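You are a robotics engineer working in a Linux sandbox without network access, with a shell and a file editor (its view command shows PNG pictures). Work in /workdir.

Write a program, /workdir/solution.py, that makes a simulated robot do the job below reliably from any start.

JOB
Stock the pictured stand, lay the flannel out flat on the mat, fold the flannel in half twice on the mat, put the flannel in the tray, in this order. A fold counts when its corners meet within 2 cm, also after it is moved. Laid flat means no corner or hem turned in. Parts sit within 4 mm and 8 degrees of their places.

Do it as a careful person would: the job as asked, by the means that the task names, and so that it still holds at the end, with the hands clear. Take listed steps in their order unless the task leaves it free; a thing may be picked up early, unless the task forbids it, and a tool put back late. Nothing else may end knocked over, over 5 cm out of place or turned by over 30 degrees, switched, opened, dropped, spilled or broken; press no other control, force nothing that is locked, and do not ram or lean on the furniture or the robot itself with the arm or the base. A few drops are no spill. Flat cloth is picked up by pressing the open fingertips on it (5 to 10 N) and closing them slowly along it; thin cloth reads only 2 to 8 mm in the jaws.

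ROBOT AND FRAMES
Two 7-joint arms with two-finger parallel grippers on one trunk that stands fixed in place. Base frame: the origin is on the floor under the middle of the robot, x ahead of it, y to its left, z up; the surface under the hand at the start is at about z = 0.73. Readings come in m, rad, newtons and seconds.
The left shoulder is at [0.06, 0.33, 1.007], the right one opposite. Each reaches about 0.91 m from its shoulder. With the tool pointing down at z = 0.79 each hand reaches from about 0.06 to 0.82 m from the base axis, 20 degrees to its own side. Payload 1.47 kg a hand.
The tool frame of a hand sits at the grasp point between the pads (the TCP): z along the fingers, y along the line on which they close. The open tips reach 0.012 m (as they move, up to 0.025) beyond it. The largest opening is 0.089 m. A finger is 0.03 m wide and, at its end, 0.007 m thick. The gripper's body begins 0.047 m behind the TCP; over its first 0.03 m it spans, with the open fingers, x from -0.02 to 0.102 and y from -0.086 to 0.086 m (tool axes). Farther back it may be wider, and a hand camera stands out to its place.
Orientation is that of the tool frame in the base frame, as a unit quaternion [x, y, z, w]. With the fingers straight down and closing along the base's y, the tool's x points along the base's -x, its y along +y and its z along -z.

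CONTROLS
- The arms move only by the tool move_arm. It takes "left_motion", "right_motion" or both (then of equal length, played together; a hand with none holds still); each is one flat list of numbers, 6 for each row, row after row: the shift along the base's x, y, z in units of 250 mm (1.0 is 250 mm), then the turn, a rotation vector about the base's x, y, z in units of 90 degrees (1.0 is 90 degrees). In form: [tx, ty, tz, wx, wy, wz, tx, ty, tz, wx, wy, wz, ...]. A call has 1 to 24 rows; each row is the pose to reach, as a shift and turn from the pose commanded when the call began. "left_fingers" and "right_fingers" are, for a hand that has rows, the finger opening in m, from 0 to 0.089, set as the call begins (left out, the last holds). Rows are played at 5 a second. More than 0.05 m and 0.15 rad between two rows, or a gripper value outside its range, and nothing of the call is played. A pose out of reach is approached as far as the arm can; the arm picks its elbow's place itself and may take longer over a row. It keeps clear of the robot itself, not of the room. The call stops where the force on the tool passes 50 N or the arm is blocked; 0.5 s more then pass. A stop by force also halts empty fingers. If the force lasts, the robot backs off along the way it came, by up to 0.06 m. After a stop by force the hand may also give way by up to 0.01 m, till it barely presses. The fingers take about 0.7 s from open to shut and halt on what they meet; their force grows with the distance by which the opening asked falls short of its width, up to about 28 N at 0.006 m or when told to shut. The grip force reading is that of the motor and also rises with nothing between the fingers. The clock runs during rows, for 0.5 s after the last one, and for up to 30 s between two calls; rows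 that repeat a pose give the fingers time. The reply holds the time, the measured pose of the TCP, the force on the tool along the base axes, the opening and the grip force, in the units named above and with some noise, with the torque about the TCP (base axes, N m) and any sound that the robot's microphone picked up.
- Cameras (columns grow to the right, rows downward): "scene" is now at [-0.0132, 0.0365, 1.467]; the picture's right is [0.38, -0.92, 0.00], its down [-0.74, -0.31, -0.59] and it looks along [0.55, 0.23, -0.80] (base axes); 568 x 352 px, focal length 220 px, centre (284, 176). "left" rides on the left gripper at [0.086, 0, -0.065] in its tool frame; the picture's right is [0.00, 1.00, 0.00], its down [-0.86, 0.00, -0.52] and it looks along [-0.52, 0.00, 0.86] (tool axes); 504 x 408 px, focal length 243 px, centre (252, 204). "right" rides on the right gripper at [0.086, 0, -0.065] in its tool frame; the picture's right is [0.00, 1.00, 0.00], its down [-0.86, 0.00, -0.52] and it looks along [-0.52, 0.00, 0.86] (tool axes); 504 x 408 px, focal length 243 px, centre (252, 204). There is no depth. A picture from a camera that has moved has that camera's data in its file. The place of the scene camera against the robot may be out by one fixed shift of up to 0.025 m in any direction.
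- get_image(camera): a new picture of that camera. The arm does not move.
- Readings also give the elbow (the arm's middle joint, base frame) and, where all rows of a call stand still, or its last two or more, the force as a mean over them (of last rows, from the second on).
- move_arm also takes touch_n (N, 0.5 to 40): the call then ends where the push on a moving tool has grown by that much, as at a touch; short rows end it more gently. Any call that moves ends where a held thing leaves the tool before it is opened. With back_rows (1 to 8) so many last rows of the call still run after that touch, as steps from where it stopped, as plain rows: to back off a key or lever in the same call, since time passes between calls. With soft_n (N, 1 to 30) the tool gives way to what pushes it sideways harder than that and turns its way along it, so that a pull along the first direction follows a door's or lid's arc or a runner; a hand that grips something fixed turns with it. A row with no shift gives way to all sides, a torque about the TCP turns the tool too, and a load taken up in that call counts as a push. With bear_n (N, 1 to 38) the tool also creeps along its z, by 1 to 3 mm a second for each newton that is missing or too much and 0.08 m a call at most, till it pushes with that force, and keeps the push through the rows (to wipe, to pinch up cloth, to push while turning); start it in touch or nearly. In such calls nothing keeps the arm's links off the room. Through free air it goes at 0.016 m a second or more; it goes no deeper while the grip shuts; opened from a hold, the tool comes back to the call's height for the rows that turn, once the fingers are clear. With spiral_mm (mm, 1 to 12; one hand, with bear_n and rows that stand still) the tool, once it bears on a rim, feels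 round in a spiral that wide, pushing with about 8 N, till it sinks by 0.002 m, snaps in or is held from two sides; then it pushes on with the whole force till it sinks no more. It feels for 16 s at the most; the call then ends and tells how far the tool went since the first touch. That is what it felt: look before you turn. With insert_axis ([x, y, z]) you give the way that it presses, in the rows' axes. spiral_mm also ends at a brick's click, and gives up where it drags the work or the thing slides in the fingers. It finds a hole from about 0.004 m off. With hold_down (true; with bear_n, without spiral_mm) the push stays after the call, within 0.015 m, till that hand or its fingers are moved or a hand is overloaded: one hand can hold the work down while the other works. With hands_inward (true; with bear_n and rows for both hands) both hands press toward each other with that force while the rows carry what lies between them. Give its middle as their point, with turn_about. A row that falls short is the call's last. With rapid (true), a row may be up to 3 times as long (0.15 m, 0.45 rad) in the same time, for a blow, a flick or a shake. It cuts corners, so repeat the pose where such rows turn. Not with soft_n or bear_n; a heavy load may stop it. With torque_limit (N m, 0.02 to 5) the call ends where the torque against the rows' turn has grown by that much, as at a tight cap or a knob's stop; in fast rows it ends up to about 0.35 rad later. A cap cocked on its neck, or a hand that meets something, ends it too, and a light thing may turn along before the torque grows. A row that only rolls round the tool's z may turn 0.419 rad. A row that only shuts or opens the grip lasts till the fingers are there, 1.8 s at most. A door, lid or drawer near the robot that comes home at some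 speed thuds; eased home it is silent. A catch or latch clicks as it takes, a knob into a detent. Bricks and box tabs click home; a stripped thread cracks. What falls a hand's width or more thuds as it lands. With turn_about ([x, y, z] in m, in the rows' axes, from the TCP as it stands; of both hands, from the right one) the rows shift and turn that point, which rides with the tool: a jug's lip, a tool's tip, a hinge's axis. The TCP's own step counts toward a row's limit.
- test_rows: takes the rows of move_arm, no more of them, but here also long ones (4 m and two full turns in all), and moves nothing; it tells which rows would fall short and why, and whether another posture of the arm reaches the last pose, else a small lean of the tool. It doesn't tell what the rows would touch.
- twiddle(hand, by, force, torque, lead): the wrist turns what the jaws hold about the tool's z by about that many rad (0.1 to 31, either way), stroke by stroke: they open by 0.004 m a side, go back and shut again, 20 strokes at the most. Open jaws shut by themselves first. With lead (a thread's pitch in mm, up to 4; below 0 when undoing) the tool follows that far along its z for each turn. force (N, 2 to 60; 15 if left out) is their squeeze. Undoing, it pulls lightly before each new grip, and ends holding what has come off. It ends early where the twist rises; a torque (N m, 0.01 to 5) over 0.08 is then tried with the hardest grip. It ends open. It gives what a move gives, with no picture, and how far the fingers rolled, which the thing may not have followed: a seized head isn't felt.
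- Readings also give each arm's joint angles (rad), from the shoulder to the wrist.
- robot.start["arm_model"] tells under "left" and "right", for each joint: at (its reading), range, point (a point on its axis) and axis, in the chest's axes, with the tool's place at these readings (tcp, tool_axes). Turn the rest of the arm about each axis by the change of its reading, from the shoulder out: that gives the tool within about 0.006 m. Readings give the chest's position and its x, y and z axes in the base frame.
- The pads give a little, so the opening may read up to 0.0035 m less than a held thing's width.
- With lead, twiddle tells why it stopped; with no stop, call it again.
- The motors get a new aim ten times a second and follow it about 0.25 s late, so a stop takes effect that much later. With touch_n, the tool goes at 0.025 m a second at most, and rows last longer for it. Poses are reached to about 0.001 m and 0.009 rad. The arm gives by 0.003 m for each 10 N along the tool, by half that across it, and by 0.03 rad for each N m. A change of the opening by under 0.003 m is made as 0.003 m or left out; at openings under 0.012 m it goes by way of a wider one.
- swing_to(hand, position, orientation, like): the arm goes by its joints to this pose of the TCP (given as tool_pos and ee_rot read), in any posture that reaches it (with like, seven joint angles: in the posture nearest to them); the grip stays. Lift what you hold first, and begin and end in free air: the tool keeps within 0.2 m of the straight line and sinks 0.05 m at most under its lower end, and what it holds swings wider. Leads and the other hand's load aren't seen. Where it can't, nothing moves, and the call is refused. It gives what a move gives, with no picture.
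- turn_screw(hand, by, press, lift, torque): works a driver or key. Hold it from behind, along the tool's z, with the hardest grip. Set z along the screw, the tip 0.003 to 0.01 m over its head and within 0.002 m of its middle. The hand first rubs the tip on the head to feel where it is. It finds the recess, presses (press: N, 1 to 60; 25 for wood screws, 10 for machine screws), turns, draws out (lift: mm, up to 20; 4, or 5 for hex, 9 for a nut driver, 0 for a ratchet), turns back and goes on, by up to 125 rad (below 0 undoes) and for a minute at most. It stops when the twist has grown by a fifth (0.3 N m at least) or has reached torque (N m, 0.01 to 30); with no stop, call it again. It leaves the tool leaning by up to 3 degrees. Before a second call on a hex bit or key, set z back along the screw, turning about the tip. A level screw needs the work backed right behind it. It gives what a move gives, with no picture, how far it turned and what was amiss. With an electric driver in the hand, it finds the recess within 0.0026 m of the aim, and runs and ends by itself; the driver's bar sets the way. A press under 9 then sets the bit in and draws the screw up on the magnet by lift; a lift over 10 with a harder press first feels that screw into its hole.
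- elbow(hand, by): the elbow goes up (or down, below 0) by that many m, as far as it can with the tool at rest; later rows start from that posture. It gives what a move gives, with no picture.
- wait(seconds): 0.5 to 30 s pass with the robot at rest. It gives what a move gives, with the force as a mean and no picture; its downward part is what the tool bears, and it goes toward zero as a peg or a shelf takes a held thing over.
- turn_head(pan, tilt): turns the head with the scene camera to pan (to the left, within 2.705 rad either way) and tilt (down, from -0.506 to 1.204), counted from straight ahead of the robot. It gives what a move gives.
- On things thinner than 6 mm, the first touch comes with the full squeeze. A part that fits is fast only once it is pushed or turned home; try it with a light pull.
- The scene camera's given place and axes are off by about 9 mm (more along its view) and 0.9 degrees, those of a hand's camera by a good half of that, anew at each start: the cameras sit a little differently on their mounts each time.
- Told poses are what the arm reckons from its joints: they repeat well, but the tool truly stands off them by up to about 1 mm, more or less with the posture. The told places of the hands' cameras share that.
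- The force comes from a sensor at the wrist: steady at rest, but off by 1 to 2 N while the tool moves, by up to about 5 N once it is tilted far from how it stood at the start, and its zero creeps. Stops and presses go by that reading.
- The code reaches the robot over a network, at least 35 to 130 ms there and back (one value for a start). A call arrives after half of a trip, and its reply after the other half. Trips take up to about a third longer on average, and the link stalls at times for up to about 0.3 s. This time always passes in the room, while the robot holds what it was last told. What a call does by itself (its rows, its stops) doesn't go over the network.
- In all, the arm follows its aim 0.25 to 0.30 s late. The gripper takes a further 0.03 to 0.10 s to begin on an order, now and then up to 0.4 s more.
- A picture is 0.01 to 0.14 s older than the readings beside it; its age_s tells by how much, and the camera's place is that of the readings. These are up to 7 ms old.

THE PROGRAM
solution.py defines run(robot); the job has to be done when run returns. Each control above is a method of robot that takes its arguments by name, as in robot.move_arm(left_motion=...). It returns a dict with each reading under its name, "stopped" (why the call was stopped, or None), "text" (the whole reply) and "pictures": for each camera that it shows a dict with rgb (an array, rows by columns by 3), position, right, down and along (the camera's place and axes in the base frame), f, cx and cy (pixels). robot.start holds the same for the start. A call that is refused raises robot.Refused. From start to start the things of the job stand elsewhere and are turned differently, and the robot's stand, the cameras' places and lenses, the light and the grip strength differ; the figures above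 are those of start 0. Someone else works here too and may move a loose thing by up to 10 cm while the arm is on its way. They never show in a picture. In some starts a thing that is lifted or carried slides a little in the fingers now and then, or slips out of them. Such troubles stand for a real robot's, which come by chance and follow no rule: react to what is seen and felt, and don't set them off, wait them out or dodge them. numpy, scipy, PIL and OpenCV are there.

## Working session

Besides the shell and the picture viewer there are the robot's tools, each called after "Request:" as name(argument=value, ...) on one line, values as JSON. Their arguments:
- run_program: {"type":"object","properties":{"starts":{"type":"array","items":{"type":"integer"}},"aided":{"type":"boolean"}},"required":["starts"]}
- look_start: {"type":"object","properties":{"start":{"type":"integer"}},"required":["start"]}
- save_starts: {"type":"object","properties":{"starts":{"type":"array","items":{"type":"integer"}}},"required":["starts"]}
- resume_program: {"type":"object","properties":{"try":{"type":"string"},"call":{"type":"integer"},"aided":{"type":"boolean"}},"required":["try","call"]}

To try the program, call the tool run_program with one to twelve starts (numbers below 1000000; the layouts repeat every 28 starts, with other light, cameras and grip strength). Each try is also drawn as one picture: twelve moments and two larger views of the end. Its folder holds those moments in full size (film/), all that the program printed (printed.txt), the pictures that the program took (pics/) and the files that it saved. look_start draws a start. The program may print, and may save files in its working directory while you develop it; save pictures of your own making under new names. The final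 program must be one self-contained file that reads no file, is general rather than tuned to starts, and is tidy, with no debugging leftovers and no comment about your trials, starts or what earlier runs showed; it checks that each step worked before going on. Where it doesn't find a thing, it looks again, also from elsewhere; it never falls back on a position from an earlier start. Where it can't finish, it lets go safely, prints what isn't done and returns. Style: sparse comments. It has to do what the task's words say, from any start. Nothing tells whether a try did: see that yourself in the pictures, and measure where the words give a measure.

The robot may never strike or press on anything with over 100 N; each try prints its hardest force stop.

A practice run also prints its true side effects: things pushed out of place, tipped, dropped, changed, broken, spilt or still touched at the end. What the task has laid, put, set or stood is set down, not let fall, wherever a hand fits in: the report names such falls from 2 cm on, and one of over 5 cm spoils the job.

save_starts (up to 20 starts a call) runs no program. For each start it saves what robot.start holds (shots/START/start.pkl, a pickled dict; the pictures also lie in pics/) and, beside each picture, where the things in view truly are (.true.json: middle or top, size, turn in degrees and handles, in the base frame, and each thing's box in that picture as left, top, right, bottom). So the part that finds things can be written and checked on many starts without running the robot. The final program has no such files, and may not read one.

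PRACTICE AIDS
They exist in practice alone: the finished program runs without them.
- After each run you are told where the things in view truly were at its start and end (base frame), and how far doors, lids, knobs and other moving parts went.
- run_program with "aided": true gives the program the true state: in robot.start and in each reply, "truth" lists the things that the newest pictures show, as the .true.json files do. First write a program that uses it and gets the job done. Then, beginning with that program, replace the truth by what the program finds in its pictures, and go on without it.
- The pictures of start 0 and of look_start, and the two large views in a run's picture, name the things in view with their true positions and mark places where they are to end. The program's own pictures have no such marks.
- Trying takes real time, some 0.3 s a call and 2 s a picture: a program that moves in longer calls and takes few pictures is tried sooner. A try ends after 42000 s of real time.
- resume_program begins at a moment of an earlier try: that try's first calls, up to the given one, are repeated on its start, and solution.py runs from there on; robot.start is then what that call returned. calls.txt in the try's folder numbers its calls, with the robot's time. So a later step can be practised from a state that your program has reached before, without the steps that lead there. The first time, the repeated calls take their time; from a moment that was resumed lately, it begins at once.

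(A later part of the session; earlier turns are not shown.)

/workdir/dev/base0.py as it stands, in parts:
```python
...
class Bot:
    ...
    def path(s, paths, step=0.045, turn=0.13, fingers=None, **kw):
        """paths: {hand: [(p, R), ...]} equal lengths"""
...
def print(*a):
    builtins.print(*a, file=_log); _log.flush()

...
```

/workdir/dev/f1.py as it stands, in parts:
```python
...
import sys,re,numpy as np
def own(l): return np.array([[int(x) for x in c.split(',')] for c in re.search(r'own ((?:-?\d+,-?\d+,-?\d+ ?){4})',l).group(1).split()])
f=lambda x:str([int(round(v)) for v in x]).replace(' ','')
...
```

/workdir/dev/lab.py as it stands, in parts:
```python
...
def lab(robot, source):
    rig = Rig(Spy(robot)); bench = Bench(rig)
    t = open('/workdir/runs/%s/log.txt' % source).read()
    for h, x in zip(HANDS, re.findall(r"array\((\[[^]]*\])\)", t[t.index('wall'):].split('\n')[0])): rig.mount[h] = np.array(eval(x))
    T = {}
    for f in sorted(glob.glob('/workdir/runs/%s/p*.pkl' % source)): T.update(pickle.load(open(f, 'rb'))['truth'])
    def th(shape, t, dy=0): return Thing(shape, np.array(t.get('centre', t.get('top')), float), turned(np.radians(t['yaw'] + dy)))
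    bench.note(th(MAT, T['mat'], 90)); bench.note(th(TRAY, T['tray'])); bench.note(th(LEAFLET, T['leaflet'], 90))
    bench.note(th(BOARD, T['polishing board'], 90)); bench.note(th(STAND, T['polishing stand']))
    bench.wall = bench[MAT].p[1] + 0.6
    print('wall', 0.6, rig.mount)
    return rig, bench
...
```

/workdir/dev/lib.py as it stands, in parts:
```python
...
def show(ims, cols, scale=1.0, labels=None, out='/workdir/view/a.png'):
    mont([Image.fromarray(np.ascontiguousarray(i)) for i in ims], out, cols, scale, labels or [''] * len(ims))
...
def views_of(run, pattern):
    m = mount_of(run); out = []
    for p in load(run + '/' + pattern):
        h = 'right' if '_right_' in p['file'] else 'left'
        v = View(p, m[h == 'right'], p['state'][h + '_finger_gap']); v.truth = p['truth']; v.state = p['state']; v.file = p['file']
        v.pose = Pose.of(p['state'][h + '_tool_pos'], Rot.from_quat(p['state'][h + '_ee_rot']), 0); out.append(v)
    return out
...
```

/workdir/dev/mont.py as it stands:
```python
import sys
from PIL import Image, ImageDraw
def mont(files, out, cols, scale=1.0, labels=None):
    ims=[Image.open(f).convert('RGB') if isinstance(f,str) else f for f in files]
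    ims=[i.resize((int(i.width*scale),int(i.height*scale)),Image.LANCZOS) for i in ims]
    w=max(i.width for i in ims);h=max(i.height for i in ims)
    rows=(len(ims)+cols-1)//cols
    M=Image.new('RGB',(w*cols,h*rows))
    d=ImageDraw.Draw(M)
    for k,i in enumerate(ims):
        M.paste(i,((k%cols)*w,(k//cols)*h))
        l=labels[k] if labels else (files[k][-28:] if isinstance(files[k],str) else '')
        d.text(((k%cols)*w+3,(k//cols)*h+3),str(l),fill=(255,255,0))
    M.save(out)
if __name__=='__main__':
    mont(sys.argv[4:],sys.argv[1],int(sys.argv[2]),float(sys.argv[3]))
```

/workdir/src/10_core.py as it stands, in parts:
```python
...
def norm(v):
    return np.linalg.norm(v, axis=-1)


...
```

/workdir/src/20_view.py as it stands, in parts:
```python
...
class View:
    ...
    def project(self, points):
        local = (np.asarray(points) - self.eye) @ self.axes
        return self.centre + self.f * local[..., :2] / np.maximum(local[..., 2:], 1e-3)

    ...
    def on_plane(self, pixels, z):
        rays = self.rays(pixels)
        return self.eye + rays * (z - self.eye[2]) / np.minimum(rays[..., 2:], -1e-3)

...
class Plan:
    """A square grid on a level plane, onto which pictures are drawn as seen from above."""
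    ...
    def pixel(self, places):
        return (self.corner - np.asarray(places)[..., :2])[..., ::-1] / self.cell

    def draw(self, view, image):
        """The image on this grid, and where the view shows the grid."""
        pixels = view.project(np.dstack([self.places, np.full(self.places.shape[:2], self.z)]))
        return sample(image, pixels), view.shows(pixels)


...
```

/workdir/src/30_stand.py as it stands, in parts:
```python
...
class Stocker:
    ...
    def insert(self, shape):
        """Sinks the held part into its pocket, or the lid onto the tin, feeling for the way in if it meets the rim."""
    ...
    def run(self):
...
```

```bash
cd /workdir && cat dev/devtools.py | head -90; cat src/28_bench.py
```

```text
# ---- development only
import builtins, os, pickle, time
np.set_printoptions(precision=4, suppress=True, linewidth=200)
START = int(os.getcwd().split('start')[-1].split('_')[0]) if 'start' in os.getcwd() else 0
_log = open('log.txt', 'w') if 'runs' in os.getcwd() else None
def print(*a):
    builtins.print(*a, file=_log, flush=True)
TRUTH = {}
class Spy:
    """Logs calls and saves pictures."""
    STD = ('tool_pos', 'ee_rot', 'wrist_force', 'moment', 'finger_gap', 'finger_force', 'joint angles', 'elbow:', 'mean force', 'joints allow', 'chest', 'head pan', 'stops so far')
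    def __init__(s, robot):
        s.r = robot; s.start = robot.start; s.Refused = robot.Refused; s.n = 0; s.last = robot.start; s.calls = open('trace.txt', 'w')
        TRUTH.update({t['name']: t for t in robot.start.get('truth', [])})
    def __getattr__(s, name):
        def call(**k):
            import sys
            f = sys._getframe(1); chain = []
            while f and len(chain) < 6:
                if f.f_code.co_name not in ('play', 'move', 'go', 'stay', 'look', '<module>', '<dictcomp>', '<listcomp>'): chain.append(f.f_code.co_name)
                if f.f_code.co_name == 'run': break
                f = f.f_back
            r = getattr(s.r, name)(**k); s.n += 1
            TRUTH.update({t['name']: t for t in r.get('truth', [])})
            extra = [l for l in r['text'].split('\n') if not l.startswith('t:') and not any(x in l[:32] for x in s.STD) and l != 'taken']
            if name == 'get_image':
                p = r['pictures'][k['camera']]
                pickle.dump({**p, 'truth': {t['name']: t for t in r.get('truth', [])}, 'state': {a: b for a, b in s.last.items() if a not in ('pictures', 'truth', 'text')}, 'by': chain}, open('p%03d_%s_%s.pkl' % (s.n, k['camera'], chain[0]), 'wb'))
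                line = k['camera']
            elif 't' in r:
                s.last = r
                line = 't=%.1f ' % r['t'] + str({a: b for a, b in k.items() if 'motion' not in a})
                for h in HANDS:
                    if h + '_motion' in k or k.get('hand') == h:
                        line += ' | %s %s F%s g%s/%s J%s' % (h[0], r[h + '_tool_pos'], r.get(h + '_mean force', r[h + '_wrist_force']), r[h + '_finger_gap'], r[h + '_finger_force'], np.round(r[h + '_joint angles'], 1).tolist())
            else: line = ''
            s.calls.write('%d %s %s %s %s\n' % (s.n, '<'.join(chain[:3]), name, line, extra or '')); s.calls.flush()
            if name != 'test_rows' and any(('out of reach' in l or 'passed its limit' in l or 'blocked' in l) for l in extra): print('!!', s.n, chain[:2], str(extra)[:200])
            return r
        return call

NAMES = {'stand': 'polishing stand', 'tin': 'wax tin', 'lid': 'wax tin lid', 'block': 'buffing block', 'rouge': 'rouge bar', 'board': 'polishing board'}
def against_truth(t):
    T = TRUTH.get(NAMES.get(t.shape.name, t.shape.name))
    if not T: return ''
    return '[%s t%.1f/%d%s]' % (((t.p - T.get('centre', T.get('top'))) * 1000).round(1), np.degrees(t.tilt), T.get('tilt', 0),
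                                '' if t.shape.form == 'disc' else ' y%.1f' % wrap(np.degrees(t.yaw) - T['yaw'], 0, 90))
def errors(bench):
    return '\n'.join('%s %.2f %s' % (s.name, t.score, against_truth(t)) for s, t in bench.things.items())
def cloth_truth():
    t = TRUTH.get('flannel')
    if not t: return ''
    c = np.array(t['own_corners']); worst = 1000 * max(norm(a - b) for a in c for b in c)
    pairs = sorted(1000 * norm(c[i] - c[j]) for i in range(4) for j in range(i))[:2]
    return 'open %s top %s %s own %s' % (t['lies_open'], t['top_z'], 'ALL %.0f' % worst if worst < 90 else 'PAIRS %.0f %.0f' % tuple(pairs) if pairs[1] < 60 else '', ' '.join('%d,%d,%d' % tuple(np.round((np.array(c) - [0, 0, .73]) * 1000)) for c in t['own_corners']))
dbg = print
def dbg_look(folder, tag, hands=None):
    if not TRUTH: return
    def call():
        for h in (hands or sorted(folder.holding) or HANDS): folder.rig.look(h)
    call.__code__ = call.__code__.replace(co_name='dbg' + tag)
    call()
    print(tag, cloth_truth(), [folder.rig.pose(h).point([0, 0, .0255]) for h in sorted(folder.holding)], [folder.rig.gap(h) for h in sorted(folder.holding)])
def corner_truth(p):
    t = TRUTH.get('flannel')
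    if not t: return ''
    c = np.array(t['own_corners']); k = np.argmin(norm(c[:, :2] - p))
    return 'c%d%s' % (k, np.round((c[k] - vec(p, TABLE)) * 1000).astype(int).tolist())
# ---------------------------------------------------------------- the work bench

class Bench:
    """What is known to stand on the table, and moves that keep clear of it."""

    def __init__(self, rig):
        self.rig, self.things, self.bumps = rig, {}, 0
        self.wall, self.lowest = np.inf, TABLE

    def __getitem__(self, shape):
        return self.things[shape]

    def note(self, thing):
        self.things[thing.shape] = thing
        return thing

    def room(self, points, skip=(), floor=TABLE + 0.001):
        """How far points keep from all things but those skipped, beyond the berth that each needs."""
        rooms = [thing.distance(points).min() - shape.berth for shape, thing in self.things.items() if shape not in skip and shape is not MAT]
        sill = 0.055 * (points[:, 2] > TABLE + 0.3)
        return min(rooms + [points[:, 2].min() - floor, self.wall - (points[:, 1] + sill).max()])

    def hand_room(self, pose, gap=OPEN, shut_to=None, **options):
        return self.room(pose.point(hand_points(round(gap, 3), round(gap if shut_to is None else shut_to, 3))), **options)

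    def support(self, place):
        return BOARD_TOP if self[BOARD].inset(place)[0] > 0 else TRAY_FLOOR if self[TRAY].inset(place)[0] > 0 else TABLE

    def route(self, hand, goal, load=None):
        """The lowest clear way up, over and down to a goal; load is a held thing in the tool's frame."""
        start, gap, skip = self.rig.aim[hand], self.rig.gap(hand), [load.shape] if load else []
        points = np.vstack([hand_points(round(gap, 2), 0)] + ([load.hull()] if load else []))
        middle, other = start.toward(goal, 0.5), self.rig.aim[other_hand(hand)]
        inner = Pose(vec(0.38, np.clip(middle.p[1], -0.1, 0.55), 0), middle.yaw)
        aside = [Pose(pose.p + 0.14 * unit((pose.p - other.p) * [1, 1, 0]), pose.yaw) for pose in (start, goal)]
        berth = min(0.04, apart(start, other), apart(goal, other)) - 0.008
        for via in ([], [inner], aside):
            for z in np.arange(max(TABLE + 0.04, self.lowest), TABLE + 0.3, 0.01):
                way = [pose.at_height(max(z, pose.p[2])) for pose in [start] + via + [goal]]
                steps = [a.toward(b, share) for a, b in zip(way, way[1:]) for share in np.linspace(0, 1, 9)]
                if all(self.room(pose.point(points), skip) > (0.006 if load else 0.015) for pose in steps):
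                    if all(apart(pose, other) > berth for pose in steps):
                        return way + [goal]
                    break
        return [start.at_height(max(start.p[2], TABLE + 0.2)), goal.at_height(max(goal.p[2], TABLE + 0.2)), goal]

    def travel(self, hand, goal, load=None, fingers=None):
        """Takes a hand to a goal; where the arm's posture is in the way, it swings into a new one up in the air."""
        rig, route = self.rig, self.route(hand, goal, load)
        if not rig.can_play({hand: route}):
            here = rig.aim[hand]
            above = [pose.at_height(max(pose.p[2], TABLE + 0.18)) for pose in (here, goal)]
            inner = Pose(vec(0.4, np.clip(goal.p[1], -0.1, 0.55), TABLE + 0.2), goal.yaw)
            rig.go(hand, above[0])
            if not rig.swing(hand, inner) or not rig.can_play({hand: self.route(hand, goal, load)}):
                return False
            route = self.route(hand, goal, load)
        arrived = rig.go(hand, *route, step=0.03 if load else 0.045, fingers=fingers, rest=2)
        if not arrived and rig.bumped():
            self.back_off(hand)
        return arrived

    def back_off(self, hand):
        """Frees an arm that has met something: toward the open middle of the table and upright."""
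        self.bumps += 1
        here = self.rig.pose(hand)
        away = vec(0.05 * unit(vec(0.42, 0.25) - here.p[:2]), 0.01)
        self.rig.go(hand, Pose(here.p + away, here.yaw, here.lean / 2), step=0.01, rest=2)
        if self.bumps > 4:
            raise Trouble("an arm keeps meeting something")

    def park(self, hand):
        pose = Pose((0.36, 0.52, TABLE + 0.22), -1.8) if hand == "left" else Pose((0.33, -0.17, TABLE + 0.22), -1.6)
        if norm(self.rig.aim[hand].p - pose.p) > 0.02:
            self.travel(hand, pose)

    def unwind(self, hand):
        """Brings an arm whose shoulder has wound up back into its plain posture."""
        if abs(self.rig.now[hand + "_joint angles"][2]) > 1.1:
            pose = Pose((0.43, 0.38 if hand == "left" else -0.17, TABLE + 0.24), -1.7)
            dbg("unwind", hand, self.rig.now[hand + "_joint angles"])
            if self.travel(hand, pose):
                self.rig.swing(hand, pose)
            dbg("unwound", hand, self.rig.now[hand + "_joint angles"])

    def view_of(self, hand, target, height, yaw, slant):
        """A picture of a spot, from the wanted side or the nearest one that is free and in reach."""
        for turn, more in sorted(grid(np.arange(-3, 3.1, 0.3), (0, 0.2, 0.4)), key=lambda pair: abs(pair[0]) + 2 * pair[1]):
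            pose = viewpoint(target, height, yaw + turn, slant + more)
            if within_reach(hand, pose) and self.hand_room(pose) > 0.015 and self.travel(hand, pose, fingers=OPEN):
                break
        return self.rig.look(hand)

    def find(self, search, views, hand, place, sure=0.35):
        """Notes what a search of the pictures finds; while that is doubtful, the hand looks again from other sides."""
        for attempt in range(4):
            thing = search(views)
            if thing.score > sure:
                return self.note(thing)
            views = views + [self.view_of(hand, place + 0.07 * heading(2 * attempt + k), 0.4, -0.5 - attempt - k, 0.2) for k in (0, 1.5)]
        raise Trouble(f"the {thing.shape.name} was not found")

    def survey(self):
        """Looks round with both hands, calibrates their cameras and finds everything."""
        rig, pictures = self.rig, {hand: [] for hand in HANDS}
        tours = {"left": [((0.56, 0.56), -0.3, 0.25), ((0.36, 0.58), -0.3, 0.1), ((0.46, 0.6), -1.6, 0.15),
                          ((0.39, 0.58), -3.0, 0.2), ((0.46, 0.6), -4.4, 0.3)],
                 "right": [((0.58, 0.14), 0.15, 0.5), ((0.42, -0.04), -0.3, 0.2), ((0.42, -0.1), -1.6, 0.1),
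                           ((0.36, -0.05), -3.0, 0.2), ((0.44, 0.16), -4.4, 0.45)]}
        rig.move({hand: [rig.aim[hand].at_height(max(rig.aim[hand].p[2], TABLE + 0.28))] for hand in HANDS}, fingers=OPEN)
        for stops in zip(*tours.values()):
            rig.move({hand: [viewpoint(target, 0.37, yaw, slant)] for hand, (target, yaw, slant) in zip(tours, stops)}, rest=2)
            for hand in HANDS:
                pictures[hand].append(rig.look(hand).picture)
        rig.move({"left": [Pose((0.4, 0.56, 1.0), -3.0)], "right": [Pose((0.3, -0.22, 1.0), -3.0)]})
        views = {}
        for hand, middle in (("left", (0.45, 0.5)), ("right", (0.45, 0.0))):
            rig.mount[hand] = calibrate(pictures[hand], middle)
            views[hand] = [View(picture, rig.mount[hand]) for picture in pictures[hand]]
        both = views["left"] + views["right"]
        self.find(find_leaflet, both, "left", vec(0.55, 0.2), 0.2)
        self.find(find_mat, both, "left", vec(0.47, 0.2))
        for shape, hand, place, yaws in ((BOARD, "left", vec(0.45, 0.55), np.arange(-0.5, 0.5, 0.03)),
                                         (TRAY, "right", vec(0.45, -0.08), np.arange(0, PI / 2, 0.04))):
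            self.find(lambda seen: find_level(shape, seen, place, yaws), views[hand], hand, place)
        self.wall = find_wall(views["left"], self[BOARD])
        self.note(find_stand(views["left"], self[BOARD].p + [0.04, 0, 0], 0.66))
        for shape in PARTS:
            self.note(find_part(shape, views["left"], self[BOARD].p, 0.62))
```

```bash
cd /workdir && cat dev/tops.py; sed -n 1,60p dev/lib.py; cat src/20_view.py | sed -n 1,127p
```

```text
"""tops.py cols cell run... : the top views of the cloth, one row per run"""
import sys; sys.path.insert(0,'/workdir/dev')
from lib import *
cols=int(sys.argv[1]); px=int(sys.argv[2]); ims=[];lab=[]
for r in sys.argv[3:]:
    vs=[v for v in views_of('runs/'+r,'p*_left_view_of.pkl') if 'flannel' in v.truth]
    vs=[v for v in vs if norm(v.eye[:2]-v.truth['flannel']['centre'][:2])<.25]
    for v in vs[-cols:] if cols<0 else vs[:cols]:
        T=v.truth['flannel']; pl=Plan(T['centre'],.46,.46/px,.732); im=pl.draw(v,v.rgb)[0]
        for k,q in enumerate(T['own_corners']):
            x=tuple(pl.pixel(v.on_plane(v.project(q),.732)).round().astype(int).tolist()); cv2.circle(im,x,2,(255,255,0)); cv2.putText(im,str(k),(x[0]+3,x[1]),0,.35,(255,255,0))
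        ims.append(im);lab.append('%s %s %.2f'%(r.split('start')[1],v.file.split('/')[-1][:4],T['lies_open']))
    while len(ims)%cols: ims.append(np.zeros((px,px,3),np.uint8));lab.append('')
show(ims,cols,1,lab)
"""Loads src/*.py into this namespace for offline work."""
import glob, pickle, sys, time
for _f in sorted(glob.glob('/workdir/src/*.py')):
    exec(compile(open(_f).read(), _f, 'exec'))
np.set_printoptions(precision=4, suppress=True, linewidth=200)
from PIL import Image
sys.path.insert(0, '/workdir/dev')
from mont import mont
def load(pattern):
    return [dict(pickle.load(open(f, 'rb')), file=f) for f in sorted(glob.glob(pattern))]
def show(ims, cols, scale=1.0, labels=None, out='/workdir/view/a.png'):
    mont([Image.fromarray(np.ascontiguousarray(i)) for i in ims], out, cols, scale, labels or [''] * len(ims))
NAMES = {'stand': 'polishing stand', 'tin': 'wax tin', 'lid': 'wax tin lid', 'block': 'buffing block', 'rouge': 'rouge bar', 'board': 'polishing board'}
def overlay(view, things, half=60, zoom=3, centre=None, ):
    c = view.project(things[0].p if centre is None else centre).round()
    im = cv2.resize(cv2.getRectSubPix(view.rgb, (2 * half + 1, 2 * half + 1), tuple(c)), None, fx=zoom, fy=zoom, interpolation=cv2.INTER_CUBIC)
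    for t in things:
        for q in t.edges_in(view)[1]:
            q = (q - c + half + .5) * zoom - .5
            cv2.circle(im, (int(round(q[0] * 8)), int(round(q[1] * 8))), 8, (0, 255, 255), -1, cv2.LINE_AA, 3)
    return im
def tilt_deg(t): return np.degrees(np.arccos(np.clip(t.axis[2], -1, 1)))
def yaw_deg(t): return np.degrees(angle_of(t.rot.apply([1, 0, 0])))
def layout(s):
    import json
    T = {}
    for f in glob.glob('/workdir/shots/%d/**/*.true.json' % (s % 28), recursive=True):
        t = json.load(open(f)); t = t if isinstance(t, list) else t.get('things', t)
        T.update({x['name']: x for x in t})
    return T
def against_truth(t): return ""
import re
def mount_of(run):
    t = open(run + '/log.txt').read()
    return [np.array(eval(x)) for x in re.findall(r"array\((\[[^]]*\])\)", t[t.index('wall'):].split('\n')[0])]
def views_of(run, pattern):
    m = mount_of(run); out = []
    for p in load(run + '/' + pattern):
        h = 'right' if '_right_' in p['file'] else 'left'
        v = View(p, m[h == 'right'], p['state'][h + '_finger_gap']); v.truth = p['truth']; v.state = p['state']; v.file = p['file']
        v.pose = Pose.of(p['state'][h + '_tool_pos'], Rot.from_quat(p['state'][h + '_ee_rot']), 0); out.append(v)
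    return out
def true_thing(shape, truth):
    t = truth[NAMES[shape.name]]
    return Thing(shape, t['centre'], turned(np.radians(t['yaw']))), t['tilt']
def cloth_truth(): return ''
def corner_truth(p): return ''
def dbg(*a): pass
def dbg_look(*a): pass
# ---------------------------------------------------------------- pictures

class View:
    """A picture with its camera; mount corrects the told camera (shift and turn in its own axes)."""

    def __init__(self, picture, mount, gap=OPEN):
        self.picture, self.rgb, self.gap = picture, picture["rgb"], gap
        told = np.column_stack([picture["right"], picture["down"], picture["along"]])
        self.eye = picture["position"] + told @ mount[:3]
        self.axes = told @ Rot.from_rotvec(mount[3:]).as_matrix()
        self.f, self.centre = picture["f"], np.array([picture["cx"], picture["cy"]]) - 0.5

    def project(self, points):
        local = (np.asarray(points) - self.eye) @ self.axes
        return self.centre + self.f * local[..., :2] / np.maximum(local[..., 2:], 1e-3)

    def rays(self, pixels):
        flat = (np.asarray(pixels, float) - self.centre) / self.f
        return np.concatenate([flat, np.ones(flat.shape[:-1] + (1,))], -1) @ self.axes.T

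    def on_plane(self, pixels, z):
        rays = self.rays(pixels)
        return self.eye + rays * (z - self.eye[2]) / np.minimum(rays[..., 2:], -1e-3)

    def blank(self, outlines=()):
        """A mask of the picture without its border and without the hulls of these sets of pixels."""
        mask = np.pad(np.ones(np.subtract(self.rgb.shape[:2], 6), np.uint8), 3)
        for pixels in outlines:
            hull = cv2.convexHull(np.clip(pixels, -2000, 2000).round().astype(np.int32))
            cv2.polylines(cv2.fillConvexPoly(mask, hull, 0), [hull], True, 0, 5)
        return mask

    @cached_property
    def mask(self):
        """The pixels that the hand's own fingers leave free."""
        fingers = [(finger_points(self.gap - 0.003, side, tip_reach(self.gap) - 0.002) - CAMERA_MOUNT) @ CAMERA_AXES for side in (-1, 1)]
        mask = self.blank(self.centre + self.f * local[:, :2] / local[:, 2:] for local in fingers)
        mask[int(self.centre[1] + 0.72 * self.f):] = 0
        return mask

    def masked(self, mask):
        view = copy.copy(self)
        view.mask = mask
        return view

    def without(self, things):
        return self.masked(self.mask & self.blank(self.project(thing.hull()) for thing in things))

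    def shows(self, pixels):
        cols, rows = (np.clip(pixels[..., k].round(), 0, self.mask.shape[1 - k] - 1).astype(int) for k in (0, 1))
        return self.mask[rows, cols] > 0

    @cached_property
    def smooth(self):
        return cv2.GaussianBlur(self.rgb.astype(np.float32), (0, 0), 0.6) + 12

    @cached_property
    def tones(self):
        """Brightness, red over green and green over blue, on log scales."""
        red, green, blue = np.log(self.smooth).transpose(2, 0, 1)
        return np.dstack([(red + green + blue) / 3, red - green, green - blue])


def sample(image, pixels):
    pixels = pixels.astype(np.float32)
    return cv2.remap(image, pixels[..., 0], pixels[..., 1], cv2.INTER_LINEAR, borderMode=cv2.BORDER_REPLICATE)


class Plan:
    """A square grid on a level plane, onto which pictures are drawn as seen from above."""

    def __init__(self, middle, size, cell, z=TABLE):
        self.count, self.cell, self.z = int(size / cell), cell, z
        self.corner = np.asarray(middle)[:2] + size / 2
        self.places = self.place(np.indices((self.count, self.count))[::-1].transpose(1, 2, 0))

    def place(self, pixels):
        return self.corner - np.asarray(pixels, float)[..., ::-1] * self.cell

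    def pixel(self, places):
        return (self.corner - np.asarray(places)[..., :2])[..., ::-1] / self.cell

    def draw(self, view, image):
        """The image on this grid, and where the view shows the grid."""
        pixels = view.project(np.dstack([self.places, np.full(self.places.shape[:2], self.z)]))
        return sample(image, pixels), view.shows(pixels)


def grain(plan, view):
    tone, seen = plan.draw(view, view.tones[..., 0])
    fine = cv2.GaussianBlur(tone, (0, 0), 0.8) - cv2.GaussianBlur(tone, (0, 0), 6)
    fine /= np.sqrt(cv2.GaussianBlur(fine ** 2, (0, 0), 8)) + 0.015
    return np.clip(128 + 50 * fine, 0, 255).astype(np.uint8), ndimage.binary_erosion(seen, iterations=10)


def same_spots(first, second):
    """Pixels of two grain pictures that show the same spots."""
    here = cv2.goodFeaturesToTrack(first[0], 150, 0.02, 12, mask=(first[1] & second[1]).astype(np.uint8), blockSize=9)
    if here is None:
        return np.zeros((2, 0, 2))
    there = cv2.calcOpticalFlowPyrLK(first[0], second[0], here, None, winSize=(25, 25), maxLevel=2)[0]
    pairs = [(a, b) for a, b in zip(here[:, 0], there[:, 0]) if norm(a - b) < 15 and np.corrcoef(
        cv2.getRectSubPix(first[0], (25, 25), a).ravel(), cv2.getRectSubPix(second[0], (25, 25), b).ravel())[0, 1] > 0.6]
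    return np.reshape(pairs, (-1, 2, 2)).transpose(1, 0, 2)


def calibrate(pictures, middle):
    """The mount correction with which pictures from all round agree about the table and the board."""
    mount, plan = np.zeros(6), Plan(middle, 0.8, 0.0016)
    for scale in (0.003, 0.001):
        views = [View(picture, mount) for picture in pictures]
        grains = [grain(plan, view) for view in views]
        links = []
        for pair in itertools.combinations(range(len(views)), 2):
            spots = plan.place(same_spots(*(grains[k] for k in pair)))
            links.append([(k, views[k].project(np.insert(places, 2, TABLE, 1))) for k, places in zip(pair, spots)])

        def misfit(guess):
            tried = [View(picture, guess) for picture in pictures]
            low, high = (np.vstack([tried[a].on_plane(pa, z) - tried[b].on_plane(pb, z) for (a, pa), (b, pb) in links])[:, :2]
                         for z in (TABLE, BOARD_TOP))
            return vec(np.where((norm(low) < norm(high))[:, None], low, high).ravel() / scale, guess[:3] / 0.01, guess[3:] / 0.02)

        mount = least_squares(misfit, mount, loss="cauchy", x_scale=0.005).x
    return mount
```

```bash
cd /workdir && cat > dev/packs.py <<'E'
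"""packs.py run...: top views of packets"""
import sys; sys.path.insert(0,'/workdir/dev')
from lib import *
ims=[];lab=[];px=330
for r in sys.argv[1:]:
    for v in views_of('runs/'+r,'p*_view_of.pkl'):
        T=v.truth.get('flannel')
        if not T or v.picture['by'][1]=='find_tray': continue
        c=np.array(T['own_corners']); w=1000*max(norm(a-b) for a in c for b in c)
        if w>90 or T['lies_open']<.24 or norm(v.eye[:2]-T['centre'][:2])>.15: continue
        pl=Plan(T['centre'],.23,.23/px,.737); im=pl.draw(v,v.rgb)[0]
        im=np.clip((im.astype(float)-10)*1.7,0,255).astype(np.uint8)
        for k,q in enumerate(c):
            x=tuple(pl.pixel(v.on_plane(v.project(q),.737)).round().astype(int).tolist()); cv2.circle(im,x,1,(255,255,0))
        ims.append(im);lab.append('%s %s %.0f xy%.0f'%(r.split('start')[1],v.file.split('/')[-1][:4],w,1000*max(norm((a-b)[:2]) for a in c for b in c)))
show(ims[:16],4,1,lab[:16])
E
python3 dev/packs.py $(cd runs; ls -d 048_* | grep -v 327)
```

```text
(no output)
```

View /workdir/view/a.png

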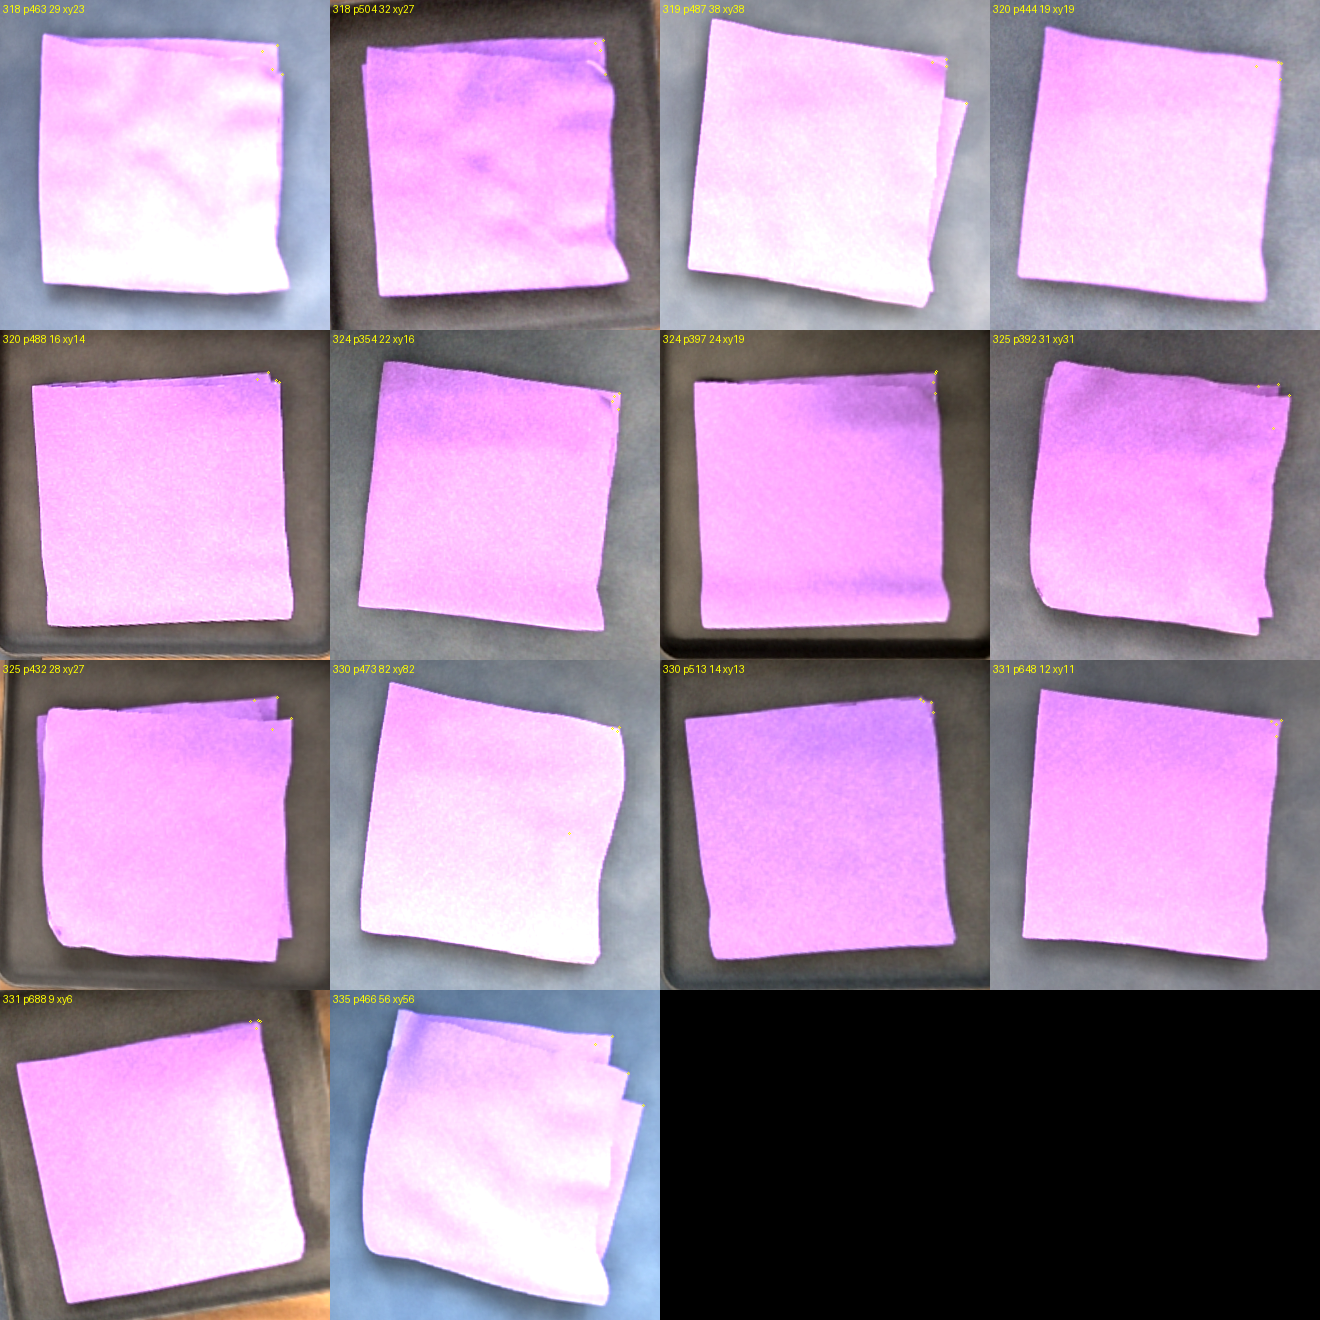

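```bash
cd /workdir && cat > dev/layers.py <<'E'
"""layers.py run...: corner offsets by role (FR, FL, NL, NR of the flat sheet) through each cycle"""
import sys,re,numpy as np
for r in sys.argv[1:]:
    roles=None; last=None; lines=open('/workdir/runs/%s/log.txt'%r).read().split('\n'); g=[]
    for l in lines:
        if l.startswith('pinch'): g.append(','.join('%.1f'%(1000*float(x)) for x in re.findall(r'0\.\d+',l)))
        if l.startswith('outline') and 'own' in l:
            last=np.array([[int(x) for x in c.split(',')] for c in re.findall(r'-?\d+,-?\d+,-?\d+',l.split('own')[1])])
        if l.startswith('STEP'):
            name=l[5:l.index('->')].strip(); to=l.split('->')[1].split()[0]
            if 'flat' in name:
                g=[]
                if to=='1':
                    d=last[:,:2]-last[:,:2].mean(0); roles=[int(np.argmax(d@w)) for w in ([1,-1],[1,1],[-1,1],[-1,-1])]
                    q=last[roles,:2]; print(r[-3:],'flat FR=c%d'%roles[0],'z',last[roles,2],'sides',np.linalg.norm(q-np.roll(q,-1,0),axis=1).round(),'diag',np.linalg.norm(q[:2]-q[2:],axis=1).round())
            elif 'once' in name:
                c=last[roles]; print('    strip far(top-bot)',(c[0]-c[1])[:2],'near',(c[3]-c[2])[:2],'z',c[:,2],g,'->',to); g=[]
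            else:
                c=last[roles]; m=np.median(c[:,:2],0).round().astype(int)
                print('    %-6s'%name.split()[-1],' '.join('%s%s'%(n,str(tuple((c[k]-[*m,0]).tolist())).replace(' ','')) for k,n in enumerate(('L4','L3','L2','L1'))),g,'->',to); g=[]
E
python3 dev/layers.py $(cd runs; ls -d 045_* 048_*) 2>&1 | cut -c1-170
```

```text
280 flat FR=c0 z [ 1 10 11  2] sides [332. 330. 333. 337.] diag [477. 465.]
    strip far(top-bot) [ 7 -4] near [ 7 -1] z [2 1 1 3] ['3.0,2.2'] -> 2
    again  L4(-6,-10,1) L3(10,0,2) L2(7,0,1) L1(-84,43,1) ['2.2', '2.2', '4.1'] -> 0
283 flat FR=c3 z [ 1  4  8 10] sides [321. 329. 334. 316.] diag [445. 473.]
    strip far(top-bot) [ -20 -287] near [  -1 -297] z [1 4 7 9] ['2.1,2.7'] -> 2
    again  L4(157,-141,1) L3(177,146,4) L2(-157,141,7) L1(-158,-156,9) ['2.4', '2.4', '3.6'] -> 0
287 flat FR=c1 z [ 5  1  1 11] sides [335. 335. 327. 331.] diag [466. 473.]
    strip far(top-bot) [-2  1] near [ 0 -5] z [ 7  5  4 12] ['2.7,2.7'] -> 2
    again  L4(1,1,15) L3(4,-1,11) L2(0,5,1) L1(-10,-3,1) ['3.6', '6.8'] -> 3
    tray   L4(0,-1,17) L3(3,-2,15) L2(0,2,6) L1(-2,0,5) ['4.0,6.4'] -> 4
293 flat FR=c0 z [ 1 12 11 13] sides [333. 328. 332. 327.] diag [474. 460.]
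    strip far(top-bot) [   4 -333] near [   5 -332] z [ 1 12 11 13] [] -> 1
    strip far(top-bot) [   4 -333] near [   5 -332] z [ 1 12 11 13] [] -> 1
    strip far(top-bot) [   4 -333] near [   5 -332] z [ 1 12 11 13] [] -> 0
293 flat FR=c0 z [ 1 12 10 13] sides [335. 327. 332. 322.] diag [471. 460.]
    strip far(top-bot) [   2 -335] near [   7 -332] z [ 1 12 10 13] [] -> 1
    strip far(top-bot) [   2 -335] near [   7 -332] z [ 1 12 10 13] [] -> 1
    strip far(top-bot) [   2 -335] near [   7 -332] z [ 1 12 10 13] [] -> 0
293 flat FR=c0 z [ 1 11 10 13] sides [335. 328. 334. 322.] diag [471. 462.]
    strip far(top-bot) [   1 -335] near [   7 -334] z [ 1 11 10 13] [] -> 1
    strip far(top-bot) [   1 -335] near [   7 -334] z [ 1 11 10 13] [] -> 1
    strip far(top-bot) [   1 -335] near [   7 -334] z [ 1 11 10 13] [] -> 0
293 flat FR=c0 z [ 1 11  8 11] sides [334. 329. 335. 332.] diag [474. 467.]
    strip far(top-bot) [  -7 -334] near [ -10 -335] z [ 1 11  8 11] [] -> 1
    strip far(top-bot) [  -7 -334] near [ -10 -335] z [ 1 11  8 11] [] -> 1
    strip far(top-bot) [  -7 -334] near [ -10 -335] z [ 1 11  8 11] [] -> 0
293 flat FR=c0 z [ 1 11  8 11] sides [334. 330. 336. 333.] diag [474. 469.]
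    strip far(top-bot) [  -7 -334] near [ -10 -336] z [ 1 11  8 11] [] -> 1
    strip far(top-bot) [  -7 -334] near [ -10 -336] z [ 1 11  8 11] [] -> 1
294 flat FR=c3 z [5 6 8 6] sides [334. 336. 332. 320.] diag [464. 471.]
    strip far(top-bot) [-8 -2] near [ 0 -3] z [8 1 1 4] ['2.9,2.9'] -> 2
    again  L4(-1,0,10) L3(7,0,3) L2(2,3,1) L1(-13,-5,1) ['4.4', '4.7'] -> 3
    tray   L4(-4,0,15) L3(7,1,8) L2(5,1,6) L1(-4,-1,5) ['4.7,5.7'] -> 4
298 flat FR=c1 z [11  1  1 11] sides [331. 336. 331. 329.] diag [466. 472.]
    strip far(top-bot) [-6  2] near [ 3 -4] z [13  1  1 13] ['2.8,2.8'] -> 2
    again  L4(-2,2,17) L3(6,-1,3) L2(1,4,2) L1(-12,-6,1) ['4.0', '6.0'] -> 3
    tray   L4(-9,0,21) L3(0,-4,8) L2(2,1,7) L1(0,3,5) ['4.8,6.0'] -> 4
301 flat FR=c0 z [ 1  1  8 13] sides [335. 333. 336. 328.] diag [473. 470.]
    strip far(top-bot) [0 1] near [10  0] z [ 3  1  1 17] ['2.9,2.9'] -> 2
    again  L4(-1,0,6) L3(1,1,4) L2(0,0,3) L1(-16,-4,1) ['3.6', '6.0'] -> 3
    tray   L4(-1,-1,10) L3(1,0,8) L2(1,-6,7) L1(-2,3,5) ['4.3,6.0'] -> 4
304 flat FR=c0 z [ 5 10 11  1] sides [335. 329. 332. 331.] diag [474. 465.]
    strip far(top-bot) [ 1 -5] near [8 1] z [7 1 1 3] ['2.7,2.7'] -> 2
    again  L4(-7,-14,10) L3(12,1,1) L2(7,-1,1) L1(-25,7,1) ['3.6', '2.4', '3.6'] -> 0
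307 flat FR=c0 z [ 5  7  1 12] sides [334. 332. 325. 330.] diag [473. 461.]
    strip far(top-bot) [ -19 -333] near [ -17 -325] z [ 5  7  1 12] [] -> 1
    strip far(top-bot) [ -19 -333] near [ -17 -325] z [ 5  7  1 12] [] -> 1
    strip far(top-bot) [ -19 -333] near [ -17 -325] z [ 5  7  1 12] [] -> 0
307 flat FR=c0 z [ 5  7  1 12] sides [334. 332. 325. 330.] diag [473. 461.]
    strip far(top-bot) [ -19 -333] near [ -17 -325] z [ 5  7  1 12] [] -> 1
    strip far(top-bot) [ -19 -333] near [ -17 -325] z [ 5  7  1 12] [] -> 1
    strip far(top-bot) [ -19 -333] near [ -17 -325] z [ 5  7  1 12] [] -> 0
307 flat FR=c0 z [ 5  7  1 12] sides [334. 332. 326. 330.] diag [474. 461.]
    strip far(top-bot) [ -19 -333] near [ -17 -326] z [ 5  7  1 12] [] -> 1
    strip far(top-bot) [ -19 -333] near [ -17 -326] z [ 5  7  1 12] [] -> 1
    strip far(top-bot) [ -19 -333] near [ -17 -326] z [ 5  7  1 12] [] -> 0
310 flat FR=c2 z [7 1 3 1] sides [325. 328. 328. 329.] diag [467. 459.]
    strip far(top-bot) [  9 -23] near [ 9 -4] z [26 20  7  3] ['2.1,2.9'] -> 2
318 flat FR=c1 z [14  2 12 11] sides [321. 328. 333. 323.] diag [450. 473.]
    strip far(top-bot) [-15   4] near [-2 -8] z [15  1  1 12] ['2.8,2.8'] -> 2
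    again  L4(-9,5,19) L3(12,-5,2) L2(8,5,1) L1(-8,-9,1) ['3.2', '4.4'] -> 3
    tray   L4(-23,2,24) L3(4,-3,8) L2(2,2,6) L1(-2,-2,5) ['4.0,4.4'] -> 4
319 flat FR=c1 z [16  1  1  7] sides [327. 307. 327. 324.] diag [431. 476.]
    strip far(top-bot) [-18   1] near [ -6 -10] z [18  2  6  8] ['2.9,2.4'] -> 2
    again  L4(-3,4,21) L3(6,-4,3) L2(4,5,1) L1(-25,-19,1) ['4.0', '4.0', '5.3'] -> 0
319 flat FR=c1 z [ 1  2 12  9] sides [317. 330. 332. 317.] diag [444. 472.]
    strip far(top-bot) [-13   7] near [ 0 -1] z [3 1 1 8] ['2.9,2.4'] -> 2
320 flat FR=c1 z [ 2  1  2 12] sides [332. 330. 324. 329.] diag [461. 469.]
    strip far(top-bot) [-5 -5] near [ -6 -17] z [ 4  1  9 17] ['2.8,0.0', '1.5'] -> 2
    again  L4(0,0,15) L3(2,0,11) L2(1,11,1) L1(-8,-6,1) ['4.0', '4.0', '5.9'] -> 3
    tray   L4(-5,-3,18) L3(2,4,17) L2(0,8,7) L1(0,-6,5) ['4.3,5.9'] -> 4
321 flat FR=c0 z [ 1 12 12  9] sides [332. 327. 335. 333.] diag [476. 462.]
    strip far(top-bot) [ 5 -4] near [ 9 -1] z [ 2  1  1 12] ['2.9,2.4'] -> 2
    again  L4(136,6,4) L3(149,21,1) L2(-153,-7,1) L1(-135,-9,12) ['3.5', '2.4', '4.0', '4.0'] -> 0
321 flat FR=c0 z [ 1 27 10  7] sides [321. 310. 332. 334.] diag [470. 446.]
324 flat FR=c3 z [13  1  9 10] sides [327. 335. 333. 322.] diag [458. 473.]
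    strip far(top-bot) [-15   6] near [0 1] z [15  1  1  9] ['2.7,2.7'] -> 2
    again  L4(-3,11,18) L3(6,-2,2) L2(4,1,1) L1(-5,-2,1) ['4.0', '4.4', '5.3'] -> 3
    tray   L4(-14,5,22) L3(4,-1,8) L2(3,-1,7) L1(-3,0,5) ['4.8,6.3'] -> 4
325 flat FR=c0 z [ 7  7 13  1] sides [330. 330. 332. 335.] diag [474. 465.]
    strip far(top-bot) [ -3 -28] near [-8 36] z [7 1 1 1] ['2.1,2.1'] -> 2
    again  L4(-4,-6,10) L3(4,13,3) L2(5,-1,4) L1(-25,1,1) ['2.7', '3.3', '4.5'] -> 3
    tray   L4(-7,-9,14) L3(7,14,8) L2(9,-1,9) L1(-13,1,5) ['6.9,3.6'] -> 0
325 flat FR=c0 z [ 1  8 12 14] sides [326. 331. 337. 330.] diag [470. 467.]
    strip far(top-bot) [-17  -6] near [-9 33] z [ 1  1  1 14] ['2.7,1.2', '2.7'] -> 0
330 flat FR=c0 z [ 1 18  9  9] sides [327. 328. 337. 334.] diag [474. 464.]
    strip far(top-bot) [ 1 -2] near [ 3 -3] z [2 1 1 9] ['3.2,2.7'] -> 2
    again  L4(1,-2,3) L3(1,2,2) L2(-1,-2,1) L1(-74,32,1) ['4.0', '4.0', '4.0', '4.5'] -> 3
    tray   L4(0,3,8) L3(2,5,7) L2(0,-3,7) L1(-7,-5,5) ['4.5,5.3'] -> 4
331 flat FR=c0 z [ 1  5 15  1] sides [328. 327. 320. 332.] diag [472. 452.]
    strip far(top-bot) [11 -5] near [13 -8] z [3 2 1 2] ['2.9,1.9'] -> 2
    again  L4(135,-1,1) L3(155,23,6) L2(-175,1,1) L1(-136,-19,1) ['2.4', '2.4', '2.4', '2.4'] -> 0
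331 flat FR=c2 z [ 1  9 10 11] sides [331. 331. 331. 332.] diag [472. 465.]
    strip far(top-bot) [ 0 -4] near [4 3] z [ 7  1  1 13] ['2.9,2.9'] -> 2
    again  L4(1,0,8) L3(1,5,4) L2(-1,1,4) L1(-9,0,1) ['4.0', '6.7'] -> 3
    tray   L4(-1,0,14) L3(1,5,8) L2(2,-1,7) L1(-3,0,5) ['4.0,6.7'] -> 4
335 flat FR=c1 z [ 1 11  1  1] sides [334. 332. 326. 334.] diag [465. 472.]
    strip far(top-bot) [-12 -14] near [-10  -1] z [5 6 3 3] ['2.5,2.8'] -> 2
    again  L4(-11,-5,8) L3(15,5,6) L2(11,15,1) L1(-33,-19,1) ['3.1', '4.0', '4.0', '4.3'] -> 0
```

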